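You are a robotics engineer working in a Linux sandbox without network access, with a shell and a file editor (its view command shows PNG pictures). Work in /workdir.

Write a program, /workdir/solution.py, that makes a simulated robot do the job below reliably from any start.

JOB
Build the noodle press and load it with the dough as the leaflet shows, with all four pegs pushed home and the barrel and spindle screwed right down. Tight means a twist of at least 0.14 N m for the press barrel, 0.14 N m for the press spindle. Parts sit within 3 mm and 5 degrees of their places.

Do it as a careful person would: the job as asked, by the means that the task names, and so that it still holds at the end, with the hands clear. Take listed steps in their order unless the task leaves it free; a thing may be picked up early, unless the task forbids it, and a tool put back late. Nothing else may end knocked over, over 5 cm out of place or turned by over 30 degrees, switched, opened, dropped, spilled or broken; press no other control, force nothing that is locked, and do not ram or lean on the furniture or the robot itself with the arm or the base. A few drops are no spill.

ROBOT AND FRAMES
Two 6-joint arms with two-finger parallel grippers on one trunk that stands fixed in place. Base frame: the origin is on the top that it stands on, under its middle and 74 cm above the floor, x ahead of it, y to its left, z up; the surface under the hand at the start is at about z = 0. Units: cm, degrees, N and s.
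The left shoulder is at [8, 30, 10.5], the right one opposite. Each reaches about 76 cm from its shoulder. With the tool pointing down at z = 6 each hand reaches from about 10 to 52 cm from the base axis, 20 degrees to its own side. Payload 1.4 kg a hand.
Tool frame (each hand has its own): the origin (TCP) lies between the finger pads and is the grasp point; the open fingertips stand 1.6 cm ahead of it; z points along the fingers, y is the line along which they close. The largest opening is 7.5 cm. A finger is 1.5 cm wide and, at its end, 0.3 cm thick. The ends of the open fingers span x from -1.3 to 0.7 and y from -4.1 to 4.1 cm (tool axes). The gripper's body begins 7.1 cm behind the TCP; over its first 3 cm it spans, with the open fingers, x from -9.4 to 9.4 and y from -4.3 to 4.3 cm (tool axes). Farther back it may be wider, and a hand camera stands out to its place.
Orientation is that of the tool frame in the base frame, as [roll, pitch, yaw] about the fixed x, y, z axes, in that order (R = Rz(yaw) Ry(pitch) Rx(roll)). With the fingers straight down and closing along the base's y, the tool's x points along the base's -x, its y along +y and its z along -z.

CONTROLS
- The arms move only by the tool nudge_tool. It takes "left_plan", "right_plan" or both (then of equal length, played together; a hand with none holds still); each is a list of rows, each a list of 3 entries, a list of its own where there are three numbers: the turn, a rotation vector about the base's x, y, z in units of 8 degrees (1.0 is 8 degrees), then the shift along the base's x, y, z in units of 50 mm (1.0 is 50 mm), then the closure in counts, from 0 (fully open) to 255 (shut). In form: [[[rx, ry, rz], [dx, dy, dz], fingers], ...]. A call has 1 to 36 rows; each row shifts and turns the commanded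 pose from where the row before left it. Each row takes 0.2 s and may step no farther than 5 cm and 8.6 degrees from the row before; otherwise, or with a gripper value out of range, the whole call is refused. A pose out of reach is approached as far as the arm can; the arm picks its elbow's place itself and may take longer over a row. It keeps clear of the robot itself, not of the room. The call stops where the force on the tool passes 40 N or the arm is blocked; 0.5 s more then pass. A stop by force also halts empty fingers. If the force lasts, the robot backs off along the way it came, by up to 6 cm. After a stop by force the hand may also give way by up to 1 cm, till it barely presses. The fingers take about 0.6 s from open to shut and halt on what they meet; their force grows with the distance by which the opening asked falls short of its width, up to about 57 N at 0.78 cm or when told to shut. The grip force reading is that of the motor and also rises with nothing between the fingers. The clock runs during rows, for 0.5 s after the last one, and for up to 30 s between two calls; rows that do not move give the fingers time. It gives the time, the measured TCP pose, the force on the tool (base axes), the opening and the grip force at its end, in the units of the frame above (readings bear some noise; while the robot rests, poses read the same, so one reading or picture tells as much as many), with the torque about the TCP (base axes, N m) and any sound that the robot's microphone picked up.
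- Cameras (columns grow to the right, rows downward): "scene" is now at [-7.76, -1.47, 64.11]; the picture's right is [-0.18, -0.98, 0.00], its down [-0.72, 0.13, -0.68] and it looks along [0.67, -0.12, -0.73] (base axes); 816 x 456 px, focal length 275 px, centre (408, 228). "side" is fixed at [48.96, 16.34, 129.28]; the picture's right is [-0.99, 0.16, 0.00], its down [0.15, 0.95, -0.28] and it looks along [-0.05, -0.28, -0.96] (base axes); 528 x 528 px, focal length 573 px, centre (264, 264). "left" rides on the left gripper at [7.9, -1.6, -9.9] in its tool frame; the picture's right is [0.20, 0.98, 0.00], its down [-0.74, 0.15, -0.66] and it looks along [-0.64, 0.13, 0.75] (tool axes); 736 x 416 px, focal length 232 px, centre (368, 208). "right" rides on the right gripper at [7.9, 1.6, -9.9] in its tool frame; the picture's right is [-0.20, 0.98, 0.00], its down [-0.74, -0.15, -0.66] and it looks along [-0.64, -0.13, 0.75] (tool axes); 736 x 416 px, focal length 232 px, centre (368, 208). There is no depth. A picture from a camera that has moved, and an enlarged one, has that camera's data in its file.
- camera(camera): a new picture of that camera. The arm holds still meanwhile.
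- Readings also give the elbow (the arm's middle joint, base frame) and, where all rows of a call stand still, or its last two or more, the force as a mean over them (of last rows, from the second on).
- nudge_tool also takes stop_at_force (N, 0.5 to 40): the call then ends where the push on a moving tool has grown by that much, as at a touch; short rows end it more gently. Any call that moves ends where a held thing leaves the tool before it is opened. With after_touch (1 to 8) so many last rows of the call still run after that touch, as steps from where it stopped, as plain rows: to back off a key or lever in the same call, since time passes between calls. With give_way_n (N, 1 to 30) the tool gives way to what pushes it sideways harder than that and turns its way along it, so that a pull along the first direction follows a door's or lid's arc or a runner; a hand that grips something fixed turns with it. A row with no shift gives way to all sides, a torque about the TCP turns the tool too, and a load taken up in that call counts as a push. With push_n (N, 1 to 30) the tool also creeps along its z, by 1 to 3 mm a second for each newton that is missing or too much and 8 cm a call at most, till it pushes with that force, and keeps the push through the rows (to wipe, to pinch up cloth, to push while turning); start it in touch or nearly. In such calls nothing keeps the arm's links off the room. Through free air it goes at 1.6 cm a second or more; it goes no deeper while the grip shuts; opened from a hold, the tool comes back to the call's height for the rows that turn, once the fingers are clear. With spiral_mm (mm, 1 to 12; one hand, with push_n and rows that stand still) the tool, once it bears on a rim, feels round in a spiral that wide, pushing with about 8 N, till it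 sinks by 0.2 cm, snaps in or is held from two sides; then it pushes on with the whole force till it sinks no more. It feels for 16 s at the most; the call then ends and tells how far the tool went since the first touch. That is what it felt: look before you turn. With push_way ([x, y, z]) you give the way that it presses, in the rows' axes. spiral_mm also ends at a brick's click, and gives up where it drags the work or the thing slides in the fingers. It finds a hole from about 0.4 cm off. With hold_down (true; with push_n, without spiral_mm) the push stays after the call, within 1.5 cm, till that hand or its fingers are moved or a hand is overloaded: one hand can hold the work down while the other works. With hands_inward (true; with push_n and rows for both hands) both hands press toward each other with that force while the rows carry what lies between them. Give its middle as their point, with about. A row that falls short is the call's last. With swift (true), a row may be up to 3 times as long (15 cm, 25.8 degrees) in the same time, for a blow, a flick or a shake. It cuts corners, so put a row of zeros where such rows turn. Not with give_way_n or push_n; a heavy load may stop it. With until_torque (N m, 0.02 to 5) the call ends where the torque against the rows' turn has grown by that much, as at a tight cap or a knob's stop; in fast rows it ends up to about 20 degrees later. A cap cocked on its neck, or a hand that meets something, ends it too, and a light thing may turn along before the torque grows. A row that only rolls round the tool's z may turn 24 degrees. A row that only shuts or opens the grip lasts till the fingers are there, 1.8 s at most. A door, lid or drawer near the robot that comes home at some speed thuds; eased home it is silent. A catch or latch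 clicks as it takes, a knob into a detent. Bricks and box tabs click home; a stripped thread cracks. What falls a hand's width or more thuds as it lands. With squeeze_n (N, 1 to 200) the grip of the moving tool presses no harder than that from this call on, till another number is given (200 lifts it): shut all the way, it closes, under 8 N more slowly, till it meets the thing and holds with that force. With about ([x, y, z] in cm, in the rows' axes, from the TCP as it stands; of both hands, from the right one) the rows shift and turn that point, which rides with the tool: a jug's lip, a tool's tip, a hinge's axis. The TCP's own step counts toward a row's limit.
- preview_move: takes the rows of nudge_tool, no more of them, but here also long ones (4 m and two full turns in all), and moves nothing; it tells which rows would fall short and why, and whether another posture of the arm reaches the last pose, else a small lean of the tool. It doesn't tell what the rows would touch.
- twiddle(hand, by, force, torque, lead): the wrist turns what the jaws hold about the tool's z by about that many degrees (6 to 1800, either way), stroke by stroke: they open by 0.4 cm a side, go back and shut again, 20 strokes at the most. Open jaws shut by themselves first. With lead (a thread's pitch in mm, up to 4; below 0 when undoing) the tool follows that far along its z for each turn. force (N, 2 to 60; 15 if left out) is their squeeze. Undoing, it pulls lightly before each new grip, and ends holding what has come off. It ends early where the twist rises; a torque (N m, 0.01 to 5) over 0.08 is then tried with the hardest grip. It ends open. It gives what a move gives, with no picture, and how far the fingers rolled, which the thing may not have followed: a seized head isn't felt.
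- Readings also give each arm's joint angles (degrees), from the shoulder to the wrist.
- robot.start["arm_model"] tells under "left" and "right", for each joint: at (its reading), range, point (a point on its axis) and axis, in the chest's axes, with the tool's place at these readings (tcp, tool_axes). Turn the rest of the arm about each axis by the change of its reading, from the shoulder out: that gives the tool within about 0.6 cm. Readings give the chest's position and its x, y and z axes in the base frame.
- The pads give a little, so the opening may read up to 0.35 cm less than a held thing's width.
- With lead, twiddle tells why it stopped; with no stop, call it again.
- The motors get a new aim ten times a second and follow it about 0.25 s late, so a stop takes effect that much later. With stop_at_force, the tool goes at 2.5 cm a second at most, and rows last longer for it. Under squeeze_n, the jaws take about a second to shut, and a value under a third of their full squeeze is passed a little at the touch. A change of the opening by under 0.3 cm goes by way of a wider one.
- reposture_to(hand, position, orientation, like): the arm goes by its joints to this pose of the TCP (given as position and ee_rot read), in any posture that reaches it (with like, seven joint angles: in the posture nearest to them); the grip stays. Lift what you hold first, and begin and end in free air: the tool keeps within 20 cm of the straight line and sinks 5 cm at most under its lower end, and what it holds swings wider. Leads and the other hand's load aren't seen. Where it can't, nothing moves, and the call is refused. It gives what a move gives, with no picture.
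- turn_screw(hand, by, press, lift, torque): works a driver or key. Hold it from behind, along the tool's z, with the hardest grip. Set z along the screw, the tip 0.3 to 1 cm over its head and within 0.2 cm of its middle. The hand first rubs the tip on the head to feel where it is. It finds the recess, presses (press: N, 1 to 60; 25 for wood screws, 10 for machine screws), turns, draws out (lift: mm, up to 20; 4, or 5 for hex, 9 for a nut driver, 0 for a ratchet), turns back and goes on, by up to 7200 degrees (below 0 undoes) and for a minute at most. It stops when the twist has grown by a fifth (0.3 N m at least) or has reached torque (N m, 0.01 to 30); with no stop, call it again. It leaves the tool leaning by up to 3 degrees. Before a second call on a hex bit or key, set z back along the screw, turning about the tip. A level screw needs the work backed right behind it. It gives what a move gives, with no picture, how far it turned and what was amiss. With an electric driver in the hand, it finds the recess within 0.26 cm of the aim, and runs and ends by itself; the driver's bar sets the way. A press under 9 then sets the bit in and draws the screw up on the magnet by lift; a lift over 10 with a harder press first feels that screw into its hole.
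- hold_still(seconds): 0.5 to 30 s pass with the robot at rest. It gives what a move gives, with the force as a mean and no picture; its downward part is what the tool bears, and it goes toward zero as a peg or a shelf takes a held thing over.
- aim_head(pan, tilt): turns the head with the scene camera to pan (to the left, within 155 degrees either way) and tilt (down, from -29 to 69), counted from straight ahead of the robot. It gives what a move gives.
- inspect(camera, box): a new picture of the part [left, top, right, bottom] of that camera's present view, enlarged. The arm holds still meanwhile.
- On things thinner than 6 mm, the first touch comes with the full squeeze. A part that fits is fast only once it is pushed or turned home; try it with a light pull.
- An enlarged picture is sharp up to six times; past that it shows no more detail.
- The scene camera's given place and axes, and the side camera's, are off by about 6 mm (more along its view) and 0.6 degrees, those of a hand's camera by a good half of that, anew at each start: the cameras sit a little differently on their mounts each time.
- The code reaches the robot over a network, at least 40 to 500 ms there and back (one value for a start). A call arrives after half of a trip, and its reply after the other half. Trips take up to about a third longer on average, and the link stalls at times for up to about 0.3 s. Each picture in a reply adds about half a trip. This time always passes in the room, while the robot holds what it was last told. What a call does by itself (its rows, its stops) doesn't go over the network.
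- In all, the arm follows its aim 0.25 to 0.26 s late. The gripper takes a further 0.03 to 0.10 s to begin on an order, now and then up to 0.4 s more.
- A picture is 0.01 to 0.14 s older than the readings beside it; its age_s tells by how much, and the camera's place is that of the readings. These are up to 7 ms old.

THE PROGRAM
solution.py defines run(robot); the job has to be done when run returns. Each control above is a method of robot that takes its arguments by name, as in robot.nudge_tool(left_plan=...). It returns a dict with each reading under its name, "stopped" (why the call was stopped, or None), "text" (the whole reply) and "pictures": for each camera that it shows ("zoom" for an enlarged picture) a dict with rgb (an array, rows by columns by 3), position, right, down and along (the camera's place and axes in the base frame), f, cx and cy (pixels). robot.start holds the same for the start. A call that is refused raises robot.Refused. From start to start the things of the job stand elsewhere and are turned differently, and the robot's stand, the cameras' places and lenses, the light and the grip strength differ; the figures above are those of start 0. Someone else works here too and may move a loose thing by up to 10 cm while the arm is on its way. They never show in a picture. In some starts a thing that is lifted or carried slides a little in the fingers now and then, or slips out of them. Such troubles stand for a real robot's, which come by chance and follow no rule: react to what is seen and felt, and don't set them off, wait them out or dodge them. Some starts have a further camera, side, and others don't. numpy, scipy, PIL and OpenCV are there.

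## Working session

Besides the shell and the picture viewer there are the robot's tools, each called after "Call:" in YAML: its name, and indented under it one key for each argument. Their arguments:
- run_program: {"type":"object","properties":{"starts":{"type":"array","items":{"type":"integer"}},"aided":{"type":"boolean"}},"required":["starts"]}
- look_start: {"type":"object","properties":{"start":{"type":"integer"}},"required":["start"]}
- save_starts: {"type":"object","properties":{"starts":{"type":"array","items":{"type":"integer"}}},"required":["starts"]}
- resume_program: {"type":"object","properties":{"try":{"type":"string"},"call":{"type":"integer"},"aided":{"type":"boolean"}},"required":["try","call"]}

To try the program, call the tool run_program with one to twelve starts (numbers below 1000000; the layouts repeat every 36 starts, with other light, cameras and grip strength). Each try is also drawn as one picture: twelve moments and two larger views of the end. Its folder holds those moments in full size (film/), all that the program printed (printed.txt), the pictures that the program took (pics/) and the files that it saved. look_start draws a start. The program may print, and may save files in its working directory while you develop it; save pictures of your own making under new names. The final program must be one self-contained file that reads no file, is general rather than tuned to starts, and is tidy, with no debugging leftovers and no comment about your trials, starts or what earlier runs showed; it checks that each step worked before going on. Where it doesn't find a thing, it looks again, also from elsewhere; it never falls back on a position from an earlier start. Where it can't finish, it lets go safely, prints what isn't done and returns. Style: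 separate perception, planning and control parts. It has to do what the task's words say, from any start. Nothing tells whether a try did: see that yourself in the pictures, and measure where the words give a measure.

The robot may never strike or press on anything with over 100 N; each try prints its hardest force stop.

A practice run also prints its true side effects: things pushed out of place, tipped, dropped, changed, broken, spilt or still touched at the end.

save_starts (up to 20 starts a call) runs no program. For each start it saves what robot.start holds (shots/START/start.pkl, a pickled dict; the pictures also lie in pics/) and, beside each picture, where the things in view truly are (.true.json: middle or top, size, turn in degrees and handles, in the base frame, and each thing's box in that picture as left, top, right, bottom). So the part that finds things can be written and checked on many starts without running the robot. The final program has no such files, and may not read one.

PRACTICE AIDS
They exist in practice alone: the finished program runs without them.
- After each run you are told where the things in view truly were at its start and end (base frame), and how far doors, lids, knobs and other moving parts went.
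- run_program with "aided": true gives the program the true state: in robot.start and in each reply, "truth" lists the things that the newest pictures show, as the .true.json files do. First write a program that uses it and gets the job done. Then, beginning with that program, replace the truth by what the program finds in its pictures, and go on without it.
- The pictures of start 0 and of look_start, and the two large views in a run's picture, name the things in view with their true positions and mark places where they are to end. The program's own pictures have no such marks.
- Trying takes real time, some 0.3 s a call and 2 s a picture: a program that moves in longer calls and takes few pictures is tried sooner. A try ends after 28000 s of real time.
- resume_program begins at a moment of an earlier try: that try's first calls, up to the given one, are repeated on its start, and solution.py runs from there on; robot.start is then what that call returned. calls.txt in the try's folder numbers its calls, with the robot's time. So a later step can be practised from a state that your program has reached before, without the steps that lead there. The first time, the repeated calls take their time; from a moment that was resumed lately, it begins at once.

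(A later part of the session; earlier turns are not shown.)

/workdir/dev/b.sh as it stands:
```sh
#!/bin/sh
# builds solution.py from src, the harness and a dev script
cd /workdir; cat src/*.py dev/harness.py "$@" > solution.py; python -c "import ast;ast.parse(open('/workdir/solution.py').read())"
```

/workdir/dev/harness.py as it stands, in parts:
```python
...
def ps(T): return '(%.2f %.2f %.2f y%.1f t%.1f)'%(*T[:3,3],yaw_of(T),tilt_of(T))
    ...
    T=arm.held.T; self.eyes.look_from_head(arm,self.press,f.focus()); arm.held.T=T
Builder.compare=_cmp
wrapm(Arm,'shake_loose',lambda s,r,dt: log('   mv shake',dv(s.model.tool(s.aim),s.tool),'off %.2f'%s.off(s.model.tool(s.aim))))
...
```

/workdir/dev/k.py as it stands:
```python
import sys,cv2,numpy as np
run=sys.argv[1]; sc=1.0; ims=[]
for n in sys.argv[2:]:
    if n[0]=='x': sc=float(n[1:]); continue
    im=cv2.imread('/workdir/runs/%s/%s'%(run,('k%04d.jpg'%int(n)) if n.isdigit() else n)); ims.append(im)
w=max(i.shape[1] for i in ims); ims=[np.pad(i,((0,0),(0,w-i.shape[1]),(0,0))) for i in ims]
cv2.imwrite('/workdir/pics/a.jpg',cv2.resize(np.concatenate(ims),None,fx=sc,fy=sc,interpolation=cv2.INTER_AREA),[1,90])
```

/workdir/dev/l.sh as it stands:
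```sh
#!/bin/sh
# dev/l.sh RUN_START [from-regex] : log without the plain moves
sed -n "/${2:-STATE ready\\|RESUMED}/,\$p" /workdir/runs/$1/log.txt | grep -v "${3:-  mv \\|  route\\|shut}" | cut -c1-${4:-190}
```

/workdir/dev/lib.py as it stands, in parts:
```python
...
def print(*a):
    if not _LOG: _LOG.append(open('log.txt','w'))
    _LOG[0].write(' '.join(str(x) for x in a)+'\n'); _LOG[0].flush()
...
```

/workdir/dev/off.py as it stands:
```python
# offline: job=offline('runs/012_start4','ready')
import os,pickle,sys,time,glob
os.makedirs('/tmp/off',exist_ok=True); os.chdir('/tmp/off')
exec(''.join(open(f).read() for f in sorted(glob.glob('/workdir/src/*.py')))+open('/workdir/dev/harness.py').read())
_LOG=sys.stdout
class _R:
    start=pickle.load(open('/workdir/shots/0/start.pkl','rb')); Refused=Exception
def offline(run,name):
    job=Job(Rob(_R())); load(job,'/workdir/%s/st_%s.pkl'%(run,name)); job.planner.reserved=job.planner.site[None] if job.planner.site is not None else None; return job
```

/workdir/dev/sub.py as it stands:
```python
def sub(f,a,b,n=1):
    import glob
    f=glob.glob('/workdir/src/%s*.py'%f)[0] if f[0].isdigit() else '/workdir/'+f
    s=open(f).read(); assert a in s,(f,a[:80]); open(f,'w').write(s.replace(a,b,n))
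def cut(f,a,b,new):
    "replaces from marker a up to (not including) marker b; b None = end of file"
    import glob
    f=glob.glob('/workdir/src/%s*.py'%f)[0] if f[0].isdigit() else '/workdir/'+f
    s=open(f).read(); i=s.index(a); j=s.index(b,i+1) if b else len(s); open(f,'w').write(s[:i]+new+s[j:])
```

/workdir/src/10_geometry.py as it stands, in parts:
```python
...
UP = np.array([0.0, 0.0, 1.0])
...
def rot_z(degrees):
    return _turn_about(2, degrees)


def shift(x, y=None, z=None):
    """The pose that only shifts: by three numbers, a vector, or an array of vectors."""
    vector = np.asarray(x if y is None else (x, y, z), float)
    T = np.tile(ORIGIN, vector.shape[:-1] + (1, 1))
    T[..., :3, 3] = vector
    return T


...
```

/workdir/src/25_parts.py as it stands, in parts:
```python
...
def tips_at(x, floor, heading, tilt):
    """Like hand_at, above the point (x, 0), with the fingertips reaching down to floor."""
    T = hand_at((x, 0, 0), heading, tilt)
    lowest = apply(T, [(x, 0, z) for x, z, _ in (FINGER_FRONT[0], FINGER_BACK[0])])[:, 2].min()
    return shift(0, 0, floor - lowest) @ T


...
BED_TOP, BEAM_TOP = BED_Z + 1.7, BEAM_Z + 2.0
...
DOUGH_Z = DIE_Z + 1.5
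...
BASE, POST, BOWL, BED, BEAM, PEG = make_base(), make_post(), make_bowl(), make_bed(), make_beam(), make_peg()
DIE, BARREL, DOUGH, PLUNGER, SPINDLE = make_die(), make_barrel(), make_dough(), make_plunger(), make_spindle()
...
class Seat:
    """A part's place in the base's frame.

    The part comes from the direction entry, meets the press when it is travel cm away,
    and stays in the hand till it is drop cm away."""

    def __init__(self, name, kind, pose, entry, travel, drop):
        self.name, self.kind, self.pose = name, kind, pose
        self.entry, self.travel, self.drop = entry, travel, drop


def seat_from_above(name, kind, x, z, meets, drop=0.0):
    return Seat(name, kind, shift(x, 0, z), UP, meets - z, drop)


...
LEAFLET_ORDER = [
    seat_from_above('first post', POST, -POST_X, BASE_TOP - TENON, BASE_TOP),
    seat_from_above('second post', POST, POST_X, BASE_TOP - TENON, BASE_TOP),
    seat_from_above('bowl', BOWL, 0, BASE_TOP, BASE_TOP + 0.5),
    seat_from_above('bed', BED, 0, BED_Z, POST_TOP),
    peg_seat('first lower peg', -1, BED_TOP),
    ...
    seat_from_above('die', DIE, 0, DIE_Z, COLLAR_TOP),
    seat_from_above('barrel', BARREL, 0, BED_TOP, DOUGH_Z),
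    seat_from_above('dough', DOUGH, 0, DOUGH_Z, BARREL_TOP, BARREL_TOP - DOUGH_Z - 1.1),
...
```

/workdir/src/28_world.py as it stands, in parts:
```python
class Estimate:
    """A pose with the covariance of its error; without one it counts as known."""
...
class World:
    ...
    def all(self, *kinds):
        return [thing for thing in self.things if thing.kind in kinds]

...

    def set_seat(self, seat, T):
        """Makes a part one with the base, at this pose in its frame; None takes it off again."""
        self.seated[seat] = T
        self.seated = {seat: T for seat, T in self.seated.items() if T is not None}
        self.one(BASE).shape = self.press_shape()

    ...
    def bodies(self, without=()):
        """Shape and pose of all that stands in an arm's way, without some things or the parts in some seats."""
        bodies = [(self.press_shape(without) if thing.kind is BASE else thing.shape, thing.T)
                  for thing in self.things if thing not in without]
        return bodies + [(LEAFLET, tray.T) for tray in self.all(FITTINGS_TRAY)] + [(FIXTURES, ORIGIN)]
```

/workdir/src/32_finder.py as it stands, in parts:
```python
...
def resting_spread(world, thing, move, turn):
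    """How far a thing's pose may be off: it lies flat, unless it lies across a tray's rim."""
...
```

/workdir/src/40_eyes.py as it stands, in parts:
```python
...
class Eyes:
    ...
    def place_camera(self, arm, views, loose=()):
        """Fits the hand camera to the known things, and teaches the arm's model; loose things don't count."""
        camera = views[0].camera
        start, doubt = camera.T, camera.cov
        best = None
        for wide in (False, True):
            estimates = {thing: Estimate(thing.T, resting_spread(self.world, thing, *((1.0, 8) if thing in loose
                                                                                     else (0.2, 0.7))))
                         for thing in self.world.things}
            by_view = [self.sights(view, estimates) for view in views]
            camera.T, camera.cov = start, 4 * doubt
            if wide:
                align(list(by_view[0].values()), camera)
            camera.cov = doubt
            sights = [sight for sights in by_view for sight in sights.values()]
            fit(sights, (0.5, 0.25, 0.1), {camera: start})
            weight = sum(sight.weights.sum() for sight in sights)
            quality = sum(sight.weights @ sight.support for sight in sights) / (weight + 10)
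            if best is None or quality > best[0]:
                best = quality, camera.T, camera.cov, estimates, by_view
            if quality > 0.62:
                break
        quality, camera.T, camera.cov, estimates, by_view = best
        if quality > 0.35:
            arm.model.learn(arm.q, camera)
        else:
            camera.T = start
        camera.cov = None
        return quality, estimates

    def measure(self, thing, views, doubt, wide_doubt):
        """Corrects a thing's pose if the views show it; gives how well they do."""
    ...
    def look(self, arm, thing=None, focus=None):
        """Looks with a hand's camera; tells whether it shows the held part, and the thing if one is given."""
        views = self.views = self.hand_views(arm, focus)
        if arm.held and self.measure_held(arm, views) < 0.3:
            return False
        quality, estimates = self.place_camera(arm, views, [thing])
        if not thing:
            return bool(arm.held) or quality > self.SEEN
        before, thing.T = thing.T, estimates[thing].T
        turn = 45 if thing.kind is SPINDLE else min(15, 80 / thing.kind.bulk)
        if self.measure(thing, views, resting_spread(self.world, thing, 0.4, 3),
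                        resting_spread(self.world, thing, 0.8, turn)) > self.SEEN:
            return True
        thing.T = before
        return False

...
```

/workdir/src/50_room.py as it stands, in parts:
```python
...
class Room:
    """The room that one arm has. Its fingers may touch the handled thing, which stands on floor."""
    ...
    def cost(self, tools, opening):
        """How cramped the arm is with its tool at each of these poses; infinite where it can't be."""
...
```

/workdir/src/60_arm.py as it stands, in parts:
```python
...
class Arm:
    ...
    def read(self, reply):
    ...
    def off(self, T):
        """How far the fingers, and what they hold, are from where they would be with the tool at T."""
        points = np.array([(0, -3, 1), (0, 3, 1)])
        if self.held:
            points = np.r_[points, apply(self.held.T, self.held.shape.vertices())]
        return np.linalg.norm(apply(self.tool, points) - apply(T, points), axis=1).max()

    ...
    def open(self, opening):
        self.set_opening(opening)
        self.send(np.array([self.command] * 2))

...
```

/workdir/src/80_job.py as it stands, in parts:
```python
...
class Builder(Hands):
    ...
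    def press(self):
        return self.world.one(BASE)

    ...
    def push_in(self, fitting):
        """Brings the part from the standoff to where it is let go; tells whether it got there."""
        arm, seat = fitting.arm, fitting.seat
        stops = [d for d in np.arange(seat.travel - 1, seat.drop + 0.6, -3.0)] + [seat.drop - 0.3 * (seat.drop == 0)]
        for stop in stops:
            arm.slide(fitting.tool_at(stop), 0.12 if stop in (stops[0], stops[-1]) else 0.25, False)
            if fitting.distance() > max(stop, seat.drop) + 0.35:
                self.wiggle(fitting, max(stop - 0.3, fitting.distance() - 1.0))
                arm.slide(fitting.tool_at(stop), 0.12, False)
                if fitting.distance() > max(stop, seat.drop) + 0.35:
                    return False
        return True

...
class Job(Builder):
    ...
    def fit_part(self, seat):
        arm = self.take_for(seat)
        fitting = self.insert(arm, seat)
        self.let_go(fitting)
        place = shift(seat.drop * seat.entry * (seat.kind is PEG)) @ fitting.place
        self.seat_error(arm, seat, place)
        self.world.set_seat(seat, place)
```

View /workdir/pics/leaf.png

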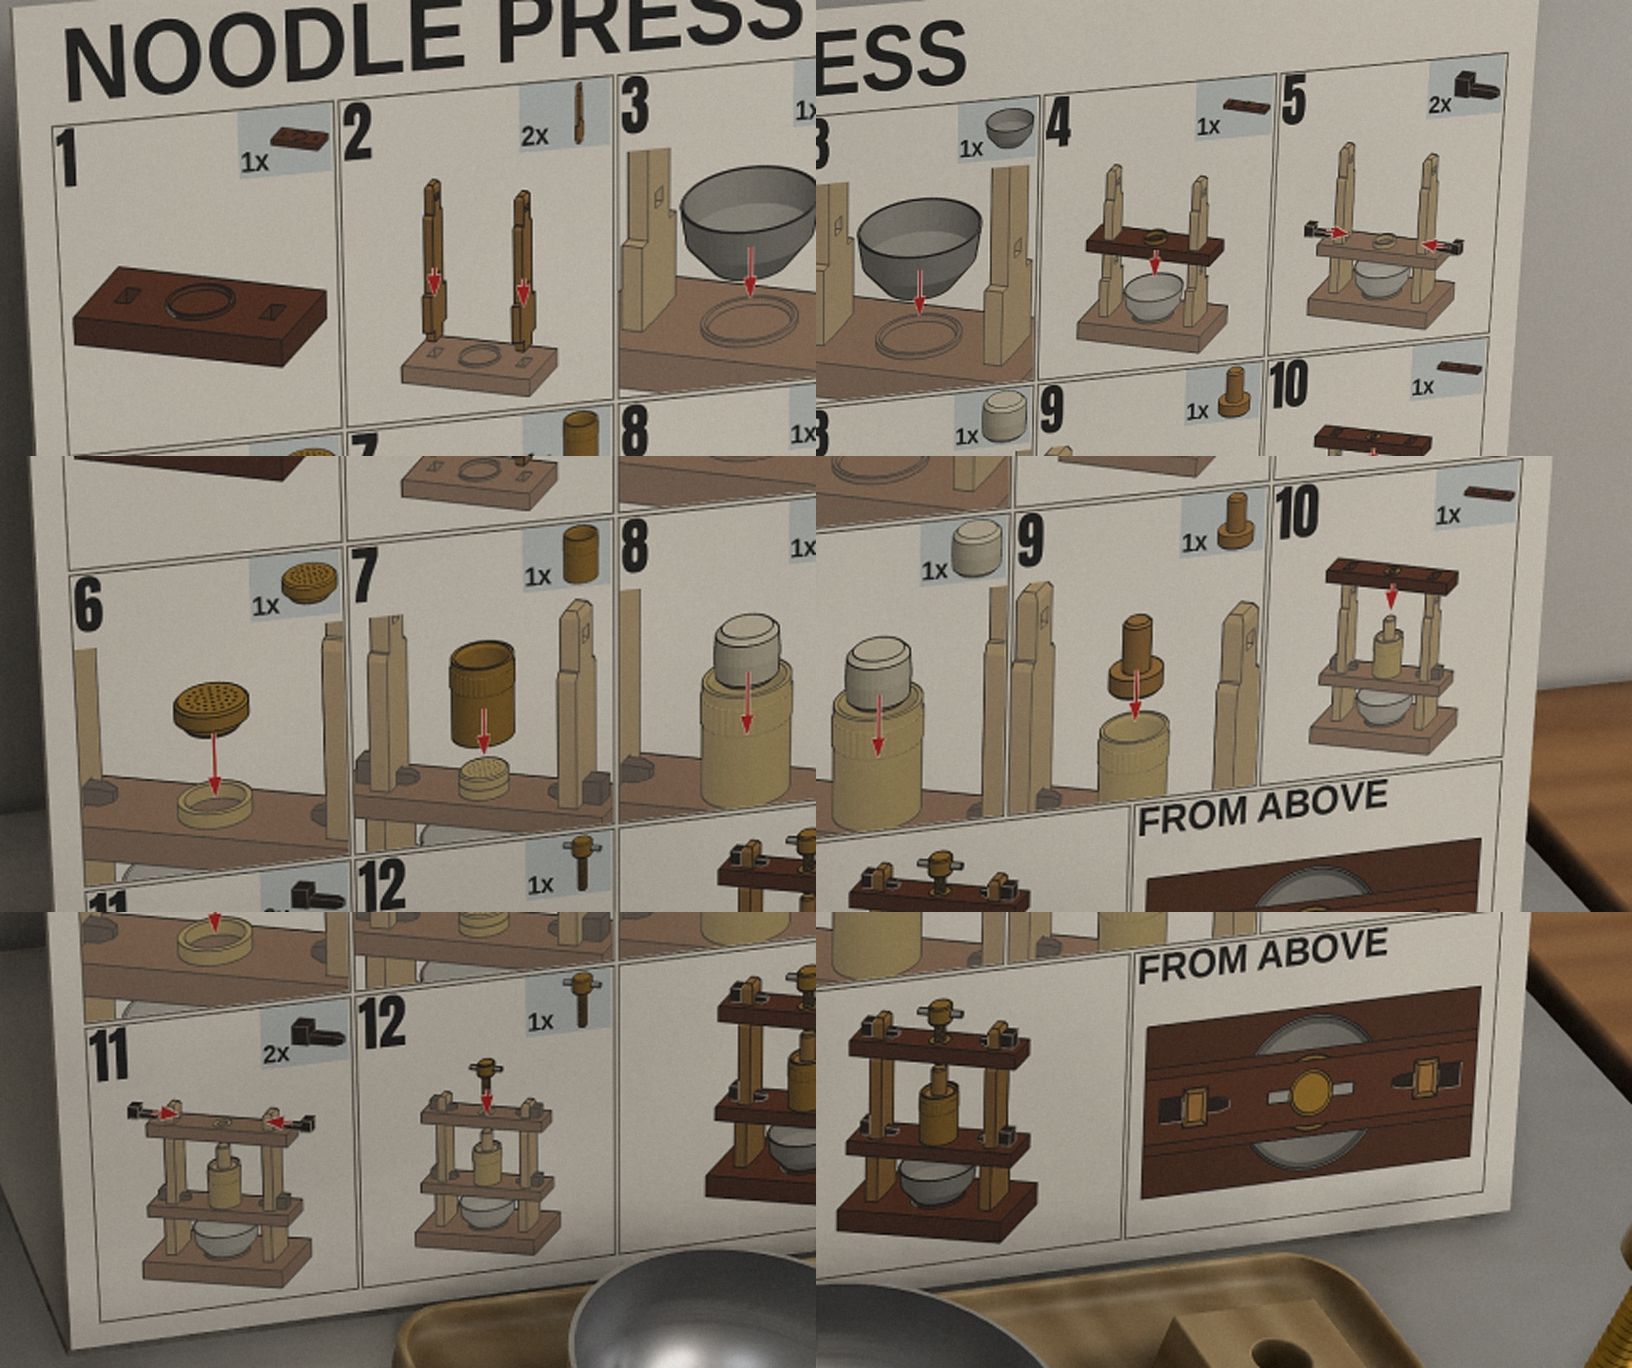

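```bash
cd /workdir; cat > /tmp/e.py <<'E'
exec(open('/workdir/dev/sub.py').read())
sub('25',"seat_from_above('barrel', BARREL, 0, BED_TOP, DOUGH_Z),","seat_from_above('barrel', BARREL, 0, BED_TOP, DOUGH_Z, 0.55),")
sub('25',"""    The part comes from the direction entry, meets the press when it is travel cm away,
    and stays in the hand till it is drop cm away.\"\"\"
""","""    The part comes from the direction entry, meets the press when it is travel cm away,
    and stays in the hand till it is drop cm away.\"\"\"
""")
sub('80',"[seat.drop - 0.3 * (seat.drop == 0)]","[seat.drop - 0.3 * (seat.kind not in (PEG, DOUGH))]")
sub('80',"place = shift(seat.drop * seat.entry * (seat.kind is PEG)) @ fitting.place","place = shift(seat.drop * seat.entry * (seat.kind is not DOUGH)) @ fitting.place")
sub('40',"""            estimates = {thing: Estimate(thing.T, resting_spread(self.world, thing, *((1.0, 8) if thing in loose
                                                                                     else (0.2, 0.7))))
                         for thing in self.world.things}
""","""            estimates = {thing: Estimate(thing.T, resting_spread(self.world, thing, 0.2, 0.7))
                         for thing in self.world.things}
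            for thing in loose:
                if thing and (wide or not self.world.is_press(thing)):
                    estimates[thing].cov = resting_spread(self.world, thing, 1.0, 8)
""")
sub('40',"""        if self.measure(thing, views, resting_spread(self.world, thing, 0.4, 3),
""","""        near = (0.2, 0.8) if self.world.is_press(thing) else (0.4, 3)
        if self.measure(thing, views, resting_spread(self.world, thing, *near),
""")
sub('28',"""    def set_seat(self""","""    def is_press(self, thing):
        return thing.kind is BASE and bool(self.seated)

    def set_seat(self""")
E
python /tmp/e.py; sed -i 's/^Builder.compare=_cmp/#Builder.compare=_cmp/' dev/harness.py; dev/b.sh dev/r1.py; grep -n "STATE" runs/022_start4/log.txt; sed -n '515,517p' runs/022_start4/calls.txt | cut -c1-150
```

```text
41:#475 t937 STATE s05 real 89
54:#488 t965 STATE t05 real 117
82:#515 t1019 STATE s06 real 190
515 1019.7 s inspect
516 1025.4 s nudge_tool
517 1032.1 s nudge_tool
```

Call:
resume_program:
  try: "022_start4"
  call: 515
  aided: true

```text
start 4: the program ran to its end; ended at 1405 s after 159 calls; force stops 0; side effects: none; picture: runs/023_start4/film.png
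truly, at the start (base frame, cm): press base middle [53.3, 17.3, 1.6], turned -162.0 degrees; press post middle [48.8, 48.6, 13.3], turned -92.0 degrees; press post middle [48.6, 39.6, 13.3], turned -92.0 degrees; steel bowl middle [24.0, 1.1, 2.2], turned -81.0 degrees; press bed middle [26.7, 20.9, 1.3], turned 180.0 degrees; noodle die middle [8.6, -7.6, 0.8], turned 124.0 degrees; rice dough middle [29.4, -43.2, 1.4], turned -40.0 degrees; press plunger middle [41.4, -40.4, 2.4], turned -23.0 degrees; press beam middle [25.3, 45.3, 1.5], turned 81.0 degrees; press peg middle [25.6, -22.6, 1.4], turned 88.0 degrees; press peg middle [25.1, -29.7, 1.4], turned -65.0 degrees; press peg middle [23.7, -16.9, 1.4], turned 31.0 degrees; press peg middle [5.2, -16.1, 0.9], turned -92.0 degrees; press barrel middle [30.7, -22.5, 3.6], turned -90.0 degrees; press spindle middle [41.7, -27.1, 4.4], turned -136.0 degrees; fittings tray middle [32.2, -22.5, 1.6], turned -90.0 degrees
truly, at the end (base frame, cm): press base middle [37.3, 5.3, 1.6], turned -85.0 degrees; press post middle [38.0, -2.6, 13.4], turned -86.0 degrees; press post middle [36.6, 13.3, 13.4], turned 95.0 degrees; steel bowl middle [37.3, 5.3, 5.0], turned -50.0 degrees; press bed middle [37.3, 5.4, 10.1], turned -86.0 degrees; noodle die middle [37.3, 5.4, 11.6], turned -10.0 degrees; rice dough middle [29.4, -43.2, 1.4], turned -40.0 degrees; press plunger middle [41.4, -40.4, 2.4], turned -23.0 degrees; press beam middle [25.3, 45.3, 1.5], turned 81.0 degrees; press peg middle [25.6, -22.6, 1.4], turned 88.0 degrees; press peg middle [37.9, -2.6, 11.5], turned 94.0 degrees; press peg middle [36.7, 13.5, 11.5], turned -84.0 degrees; press peg middle [5.2, -16.1, 0.9], turned -92.0 degrees; press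 barrel middle [37.3, 5.4, 13.7], turned -11.0 degrees; press spindle middle [41.7, -27.1, 4.4], turned -136.0 degrees; fittings tray middle [32.2, -22.5, 1.6], turned -90.0 degrees
```

```bash
cd /workdir; dev/l.sh 023_start4 RESUMED; python - <<'E'
import json,glob
for f in sorted(glob.glob('/workdir/runs/023_start4/*'))[:8]: print(f)
E
cat runs/023_start4/printed.txt | tail -5
```

```text
#515 t1020 RESUMED /workdir/runs/022_start4/st_s06.pkl 0.20
#515 t1020  PLAN left barrel (31.41 -23.21 0.49 y-30.1 t0.1) cost 0.3 grip 2 tool tilt 35 head -75 put None cpu 0.1
#519 t1033   LOOK k0519 left True q mera=0.79 sure=0.81 tool [0.01 0.10 -0.08 | -0.3 0.0 0.1] barrel[-0.10 0.27 0.02 | -0.2 -0.1 0.0]  cpu 0.2
#529 t1055   LOOK k0529 left True q held=0.87 mera=0.71 sure=0.67 tool [-0.08 -0.09 0.03 | -0.2 0.1 -0.1] base[0.08 0.03 -0.01 | 0.0 0.0 -0.0] held [0.02 -0.03 -0.06 | 0.3 0.7 -0.2] cpu 0.3
#531 t1060  PUSHED barrel True dist 0.61
#537 t1067   CHECK k0537 barrel q mera=0.72 sure=0.50 sure=0.78 [0.04 0.10 0.08 | 0.2 0.0 0.0]
#537 t1067 STATE s07 real 279
#537 t1067 TURN left 3.58 30.00 292.50 45
#540 t1070   CHECK k0540 barrel q mera=0.72 sure=0.52 sure=0.77 [0.04 0.09 0.10 | 0.3 0.1 0.0]
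#546 t1087 STROKE 0 4.79 [ 0.01  0.04 -0.01] [0.05 0.04 0.03] [-0.02 -0.04  0.03] [-0.04  0.    0.02]
#551 t1100 STROKE 1 4.75 [0.   0.01 0.01] [0.04 0.02 0.01] [0.07 0.04 0.08] [-0.04  0.    0.03]
#556 t1113 STROKE 2 4.75 [ 0.02  0.01 -0.02] [-0.01  0.02  0.03] [-0.19  0.    0.04] [ 0.   -0.01  0.  ]
#561 t1126 STROKE 3 4.75 [-0.01 -0.02 -0.02] [-0.07 -0.1  -0.02] [-0.08 -0.01  0.08] [-0.01 -0.04  0.05]
#563 t1126   CHECK k0563 barrel q mera=0.67 sure=0.50 sure=0.80 [0.01 -0.02 -0.18 | 0.1 -0.1 -0.0]
#563 t1126 HEIGHT (0.04 0.07 10.97 y-90.0 t0.4)
#568 t1141 STROKE 4 4.75 [0.   0.03 0.  ] [-0.05 -0.01  0.01] [-0.01  0.08  0.04] [-0.01 -0.03  0.04]
#573 t1154 STROKE 5 4.75 [-0.03  0.   -0.03] [-0.02  0.01 -0.04] [0.1  0.07 0.04] [-0.02 -0.02 -0.01]
#578 t1168 STROKE 6 4.75 [ 0.03 -0.01 -0.02] [0.1  0.09 0.01] [ 0.05 -0.05 -0.03] [-0.02  0.02 -0.01]
#583 t1181 STROKE 7 4.75 [0.01 0.01 0.  ] [ 0.01  0.02 -0.01] [0.01 0.04 0.01] [ 0.04 -0.02  0.03]
#585 t1181   CHECK k0585 barrel q mera=0.69 sure=0.50 sure=0.80 [0.01 0.01 -0.12 | -0.1 0.0 -0.0]
#585 t1181 HEIGHT (0.06 0.08 10.85 y-90.0 t0.3)
#590 t1196 STROKE 8 4.75 [ 0.04 -0.01 -0.03] [ 0.02  0.03 -0.03] [ 0.06 -0.03  0.04] [-0.03 -0.03  0.06]
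#595 t1209 STROKE 9 4.75 [-0.02  0.    0.01] [ 0.04  0.09 -0.02] [ 0.06 -0.07  0.02] [-0.02 -0.03  0.02]
#600 t1222 STROKE 10 4.75 [-0.01  0.02 -0.01] [-0.1  -0.05 -0.05] [0.22 0.02 0.03] [ 0.   -0.02 -0.01]
#605 t1236 STROKE 11 4.75 [-0.02  0.02  0.  ] [-0.05  0.01 -0.03] [0.03 0.05 0.06] [-0.03 -0.01  0.01]
#607 t1236   CHECK k0607 barrel q mera=0.70 sure=0.53 sure=0.81 [-0.00 -0.01 -0.12 | -0.0 -0.0 -0.0]
#607 t1236 HEIGHT (0.06 0.07 10.73 y-90.0 t0.3)
#612 t1250 STROKE 12 4.75 [-0.01 -0.03 -0.05] [-0.03  0.    0.  ] [0.28 0.01 0.03] [-0.02 -0.03 -0.02]
#617 t1263 STROKE 13 4.75 [ 0.01  0.02 -0.02] [-0.1  -0.04  0.  ] [ 0.13  0.01 -0.02] [-0.03 -0.05  0.01]
#622 t1276 STROKE 14 4.75 [ 0.04  0.03 -0.02] [ 0.1   0.07 -0.01] [0.21 0.01 0.05] [ 0.   -0.02  0.05]
#627 t1290 STROKE 15 4.75 [-0.02  0.01 -0.01] [-0.04  0.05 -0.01] [0.09 0.09 0.18] [0.   0.01 0.04]
#629 t1290   CHECK k0629 barrel q mera=0.70 sure=0.52 sure=0.79 [-0.00 0.01 -0.12 | -0.0 0.0 0.0]
#629 t1290 HEIGHT (0.05 0.08 10.61 y-90.0 t0.2)
#634 t1304 STROKE 16 4.75 [-0.01 -0.01 -0.03] [-0.08  0.03 -0.01] [ 0.14 -0.01  0.12] [ 0.   -0.04  0.02]
#639 t1318 STROKE 17 4.79 [-0.03 -0.04 -0.06] [-0.01  0.04 -0.01] [0.12 0.   0.12] [0.02 0.   0.01]
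#644 t1332 STROKE 18 4.79 [-0.05  0.   -0.04] [ 0.01  0.05 -0.01] [0.11 0.02 0.1 ] [-0.01 -0.02  0.01]
#649 t1346 STROKE 19 4.79 [ 0.03 -0.03 -0.01] [0.   0.06 0.  ] [0.07 0.01 0.16] [ 0.04 -0.04 -0.01]
#651 t1346   CHECK k0651 barrel q mera=0.74 sure=0.51 sure=0.80 [-0.03 -0.04 -0.02 | 0.1 -0.1 -0.0]
#651 t1346 HEIGHT (0.02 0.04 10.59 y-90.0 t0.3)
#656 t1360 STROKE 20 4.79 [-0.02  0.02 -0.01] [-0.15 -0.05 -0.01] [ 0.11 -0.01  0.11] [-0.03 -0.04  0.02]
#661 t1373 STROKE 21 4.79 [ 0.    0.03 -0.04] [ 0.01 -0.02  0.02] [0.1 0.  0.1] [-0.03 -0.01  0.05]
#666 t1387 STROKE 22 4.79 [-0.01  0.01 -0.05] [-0.02 -0.01  0.  ] [0.14 0.01 0.13] [ 0.   -0.06  0.04]
#671 t1400 STROKE 23 4.79 [ 0.   -0.01 -0.03] [-0.06 -0.04 -0.03] [0.13 0.   0.15] [-0.02 -0.02  0.  ]
#673 t1400   CHECK k0673 barrel q mera=0.74 sure=0.50 sure=0.80 [0.01 0.01 0.01 | -0.1 0.0 -0.0]
#673 t1400 HEIGHT (0.03 0.05 10.59 y-90.1 t0.3)
#674 t1404 STATE t07 real 766
/workdir/runs/023_start4/calls.txt
/workdir/runs/023_start4/film
/workdir/runs/023_start4/film.png
/workdir/runs/023_start4/k0519.jpg
/workdir/runs/023_start4/k0529.jpg
/workdir/runs/023_start4/k0537.jpg
/workdir/runs/023_start4/k0540.jpg
/workdir/runs/023_start4/k0563.jpg
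```

```bash
cd /workdir; for r in 016_start4 016_start14; do stat -c '%w | %y %n' runs/$r/log.txt runs/$r/st_ready.pkl runs/$r/film.png; grep STATE runs/$r/log.txt; done; sed -n '/#541/,/#552/p' runs/023_start4/log.txt | cut -c1-200; sed -n '541,552p' runs/023_start4/calls.txt; nproc
```

```text
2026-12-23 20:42:01.727230394 +0000 | 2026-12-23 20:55:41.535340513 +0000 runs/016_start4/log.txt
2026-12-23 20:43:17.221033158 +0000 | 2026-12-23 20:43:17.221182398 +0000 runs/016_start4/st_ready.pkl
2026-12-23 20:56:16.559266449 +0000 | 1970-01-01 00:00:00.000000000 +0000 runs/016_start4/film.png
#33 t62 STATE ready real 75
#63 t145 STATE base real 143
#136 t283 STATE s00 real 276
#350 t676 STATE s01 real 684
#375 t724 STATE s02 real 740
#404 t792 STATE s03 real 820
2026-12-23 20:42:02.115230410 +0000 | 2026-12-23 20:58:45.591272735 +0000 runs/016_start14/log.txt
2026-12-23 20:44:26.234986971 +0000 | 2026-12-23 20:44:26.235117451 +0000 runs/016_start14/st_ready.pkl
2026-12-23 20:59:24.931274394 +0000 | 1970-01-01 00:00:00.000000000 +0000 runs/016_start14/film.png
#57 t142 STATE ready real 144
#73 t184 STATE base real 172
#164 t386 STATE s00 real 370
#345 t724 STATE s01 real 714
#541 t1074    mv l free (37.56 4.80 16.51 y-174.5 t149.7) miss [0.03 -0.05 0.09 | 0.1 -0.0 -0.1] F [-0.7, -0.2, 0.8] M [-0.01, -0.02, 0.01] op 5.98 
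#542 t1077    mv l free (37.55 4.83 16.44 y-152.0 t149.7) miss [-0.02 0.09 0.01 | 0.3 0.1 -0.1] F [-0.5, 0.1, -1.2] M [0.01, 0.04, -0.01] op 5.98 
#544 t1081    shut left (8,) 4.79 5.70
#545 t1085    mv l CONT (37.67 5.09 16.43 y163.4 t149.8) miss [0.13 0.08 -0.01 | -0.1 0.0 0.2] F [0.3, -1.3, -0.2] M [-0.02, -0.04, 0.03] op 4.75 
#546 t1087 STROKE 0 4.79 [ 0.01  0.04 -0.01] [0.05 0.04 0.03] [-0.02 -0.04  0.03] [-0.04  0.    0.02]
#547 t1090    mv l free (37.56 4.80 16.41 y-151.8 t149.7) miss [-0.01 0.10 -0.01 | 0.0 -0.1 -0.1] F [-1.0, 0.9, -1.1] M [0.0, 0.01, 0.01] op 5.98 
#549 t1094    shut left (8,) 4.75 8.80
#550 t1098    mv l CONT (37.64 5.06 16.38 y163.3 t149.6) miss [0.10 0.09 -0.04 | -0.1 -0.2 0.1] F [-0.5, 0.8, -2.9] M [0.07, 0.04, 0.08] op 4.75 
#551 t1100 STROKE 1 4.75 [0.   0.01 0.01] [0.04 0.02 0.01] [0.07 0.04 0.08] [-0.04  0.    0.03]
#552 t1103    mv l free (37.62 4.74 16.46 y-151.8 t149.8) miss [0.05 0.05 0.04 | 0.1 0.1 0.0] F [0.7, -2.2, 1.3] M [0.02, 0.01, -0.02] op 5.98 
541 1074.1 s nudge_tool
542 1076.9 s nudge_tool
543 1079.2 s nudge_tool
544 1080.6 s nudge_tool
545 1085.1 s nudge_tool
546 1086.6 s nudge_tool
547 1090.0 s nudge_tool
548 1092.5 s nudge_tool
549 1093.9 s nudge_tool
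550 1098.4 s nudge_tool
551 1099.8 s nudge_tool
552 1103.3 s nudge_tool
2
```

```bash
cd /workdir; python dev/k.py 023_start4 529 563 673
```

```text
(no output)
```

View /workdir/pics/a.jpg

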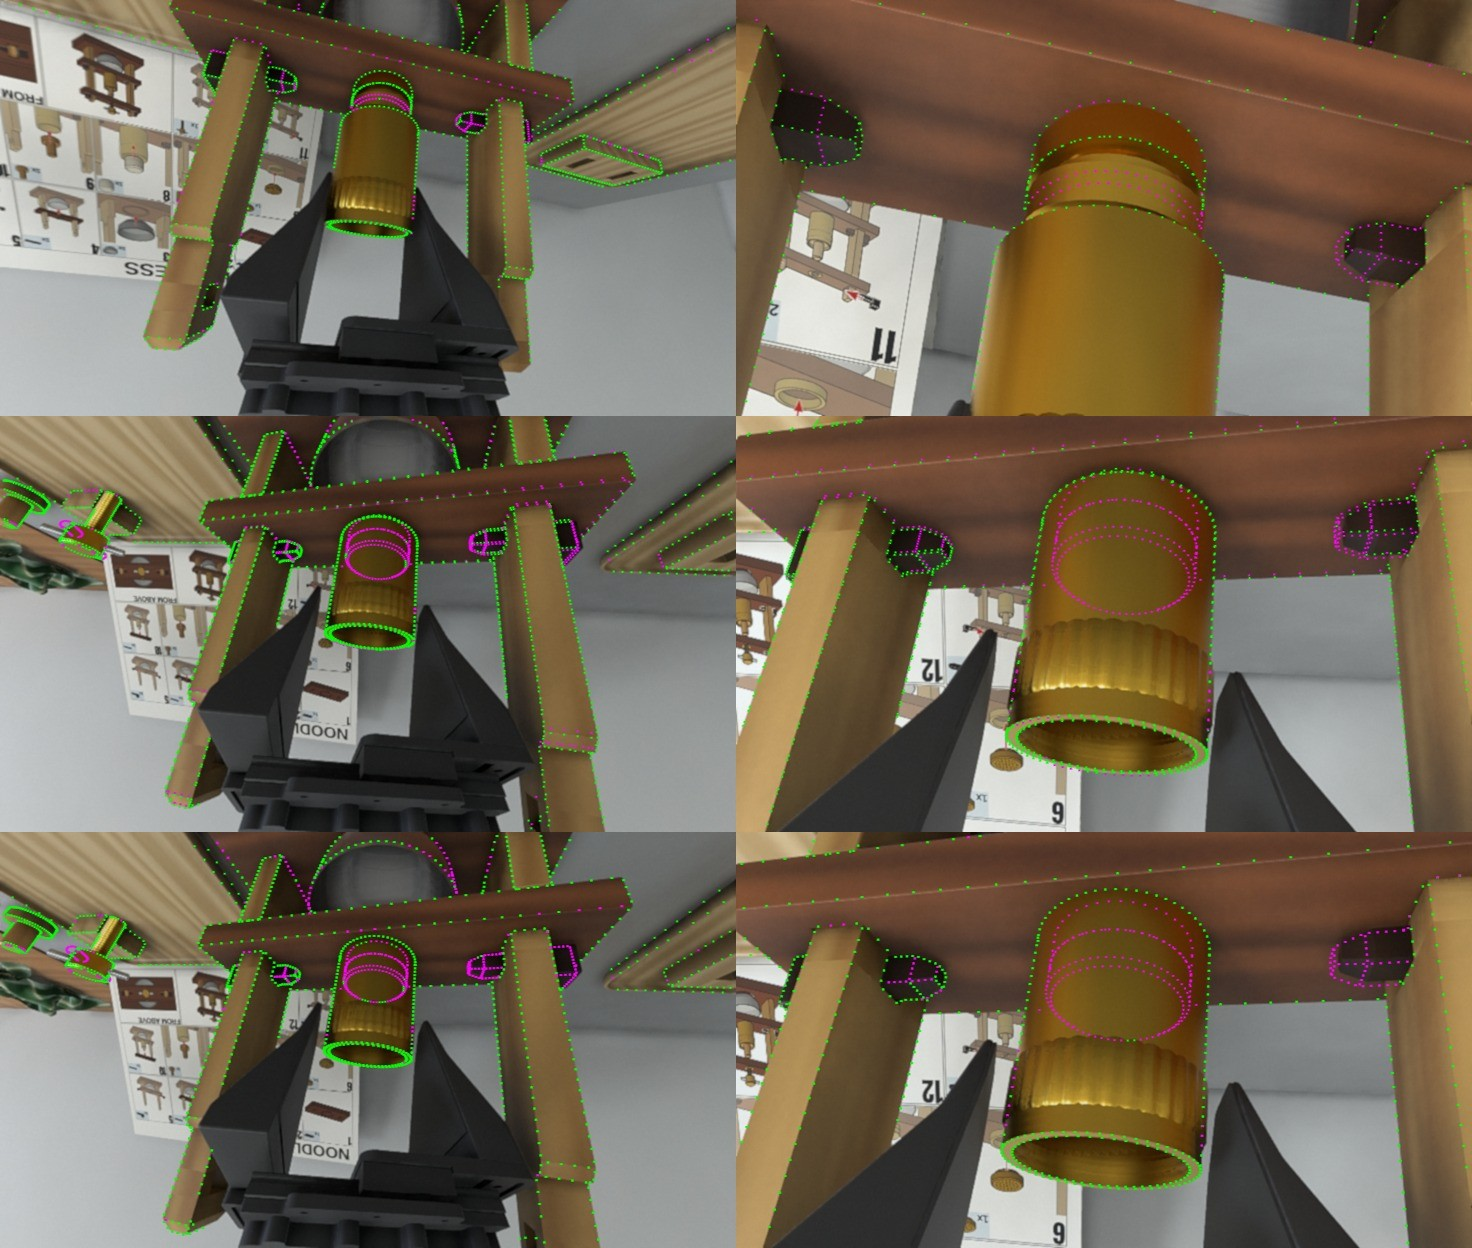

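```bash
cd /workdir; export OMP_NUM_THREADS=1; cat > /tmp/t.py <<'E'
exec(open('/workdir/dev/off.py').read())
job=offline('runs/023_start4','t07')
for s in LEAFLET_ORDER[8:]: job.world.set_seat(s,s.pose)
for t in job.world.all(DOUGH,PLUNGER,BEAM,PEG,SPINDLE): job.world.things.remove(t)
seat=LEAFLET_ORDER[-1]
for site in (job.press.T, shift(33,0,0)@rot_z(90), shift(30,0,0)@rot_z(90),shift(36,12,0)@rot_z(105)):
  job.press.T=site; print(ps(site))
  places=site@shift(np.outer((0,2.6),UP))@seat.pose
  H=np.arange(0,360,7.5)
  for arm in job.arms:
    room=Room(arm.model,job.planner.bodies(arm,[seat]),[(SPINDLE.shape,places[1])])
    for tilt in (36,42,48,55,62,70,80):
        g=tips_at(0,5.75,0,tilt)
        c=room.cost((places[:,None]@rot_z(H)@g).reshape(-1,4,4),7.2).reshape(2,-1).max(0)
        print(arm.side[0],tilt,''.join('.' if np.isinf(x) else str(min(9,int(x))) for x in c), 7.5*np.isfinite(c).sum())
E
python /tmp/t.py
```

```text
(37.81 5.04 0.17 y94.7 t0.3)
l 36 ............................100001.............. 45.0
l 42 ..........................0000000000............ 75.0
l 48 ........................1000000000000........... 97.5
l 55 .......................100000000000000.......... 112.5
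l 62 .......................0010000000000000......... 120.0
l 70 .......................11.0000000000000......... 112.5
l 80 ..........................0111000000000......... 97.5
r 36 ................................................ 0.0
r 42 ................................................ 0.0
r 48 ......................................000000000. 67.5
r 55 0...................................000000000000 97.5
r 62 00.................................0000000000001 112.5
r 70 112...............................0000000000000. 120.0
r 80 ..................................0000000001110. 97.5
(33.00 0.00 0.00 y90.0 t0.0)
l 36 ...........................100000............... 45.0
l 42 .........................00000000001............ 82.5
l 48 ........................0000000000001........... 97.5
l 55 .......................00000000000000........... 105.0
l 62 ......................0001000000000000.......... 120.0
l 70 ......................111.000000000000.......... 112.5
l 80 ..........................0111000000001......... 97.5
r 36 ........................................100001.. 45.0
r 42 ......................................0000000000 75.0
r 48 01..................................100000000000 105.0
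r 55 00..................................000000000000 105.0
r 62 000................................0000000000001 120.0
r 70 111................................000000000000. 112.5
r 80 ..................................1000000001110. 97.5
(30.00 0.00 0.00 y90.0 t0.0)
l 36 ..........................00000001.............. 60.0
l 42 ........................00000000000............. 82.5
l 48 .......................0000000000000............ 97.5
l 55 ......................000000000000000........... 112.5
l 62 ......................0001000000000001.......... 120.0
l 70 ......................111.000000000000.......... 112.5
l 80 ..........................011100000001.......... 90.0
r 36 ........................................0000000. 52.5
r 42 0.....................................0000000000 82.5
r 48 00...................................00000000000 97.5
r 55 000.................................000000000000 112.5
r 62 000.................................000000000001 112.5
r 70 111................................000000000000. 112.5
r 80 ...................................000000001110. 90.0
(36.00 12.00 0.00 y105.0 t0.0)
l 36 ..........................100000001............. 67.5
l 42 ........................100000000000............ 90.0
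l 48 ........................0000000000000........... 97.5
l 55 .......................000000000000000.......... 112.5
l 62 .......................001000000000000.......... 112.5
l 70 ......................211.000000000000.......... 112.5
l 80 ..........................011100000000.......... 90.0
r 36 ................................................ 0.0
r 42 ................................................ 0.0
r 48 ................................................ 0.0
r 55 .....................................100000000.. 67.5
r 62 ....................................000000000001 90.0
r 70 1..................................000000000000. 97.5
r 80 .................................10000000001110. 105.0
```

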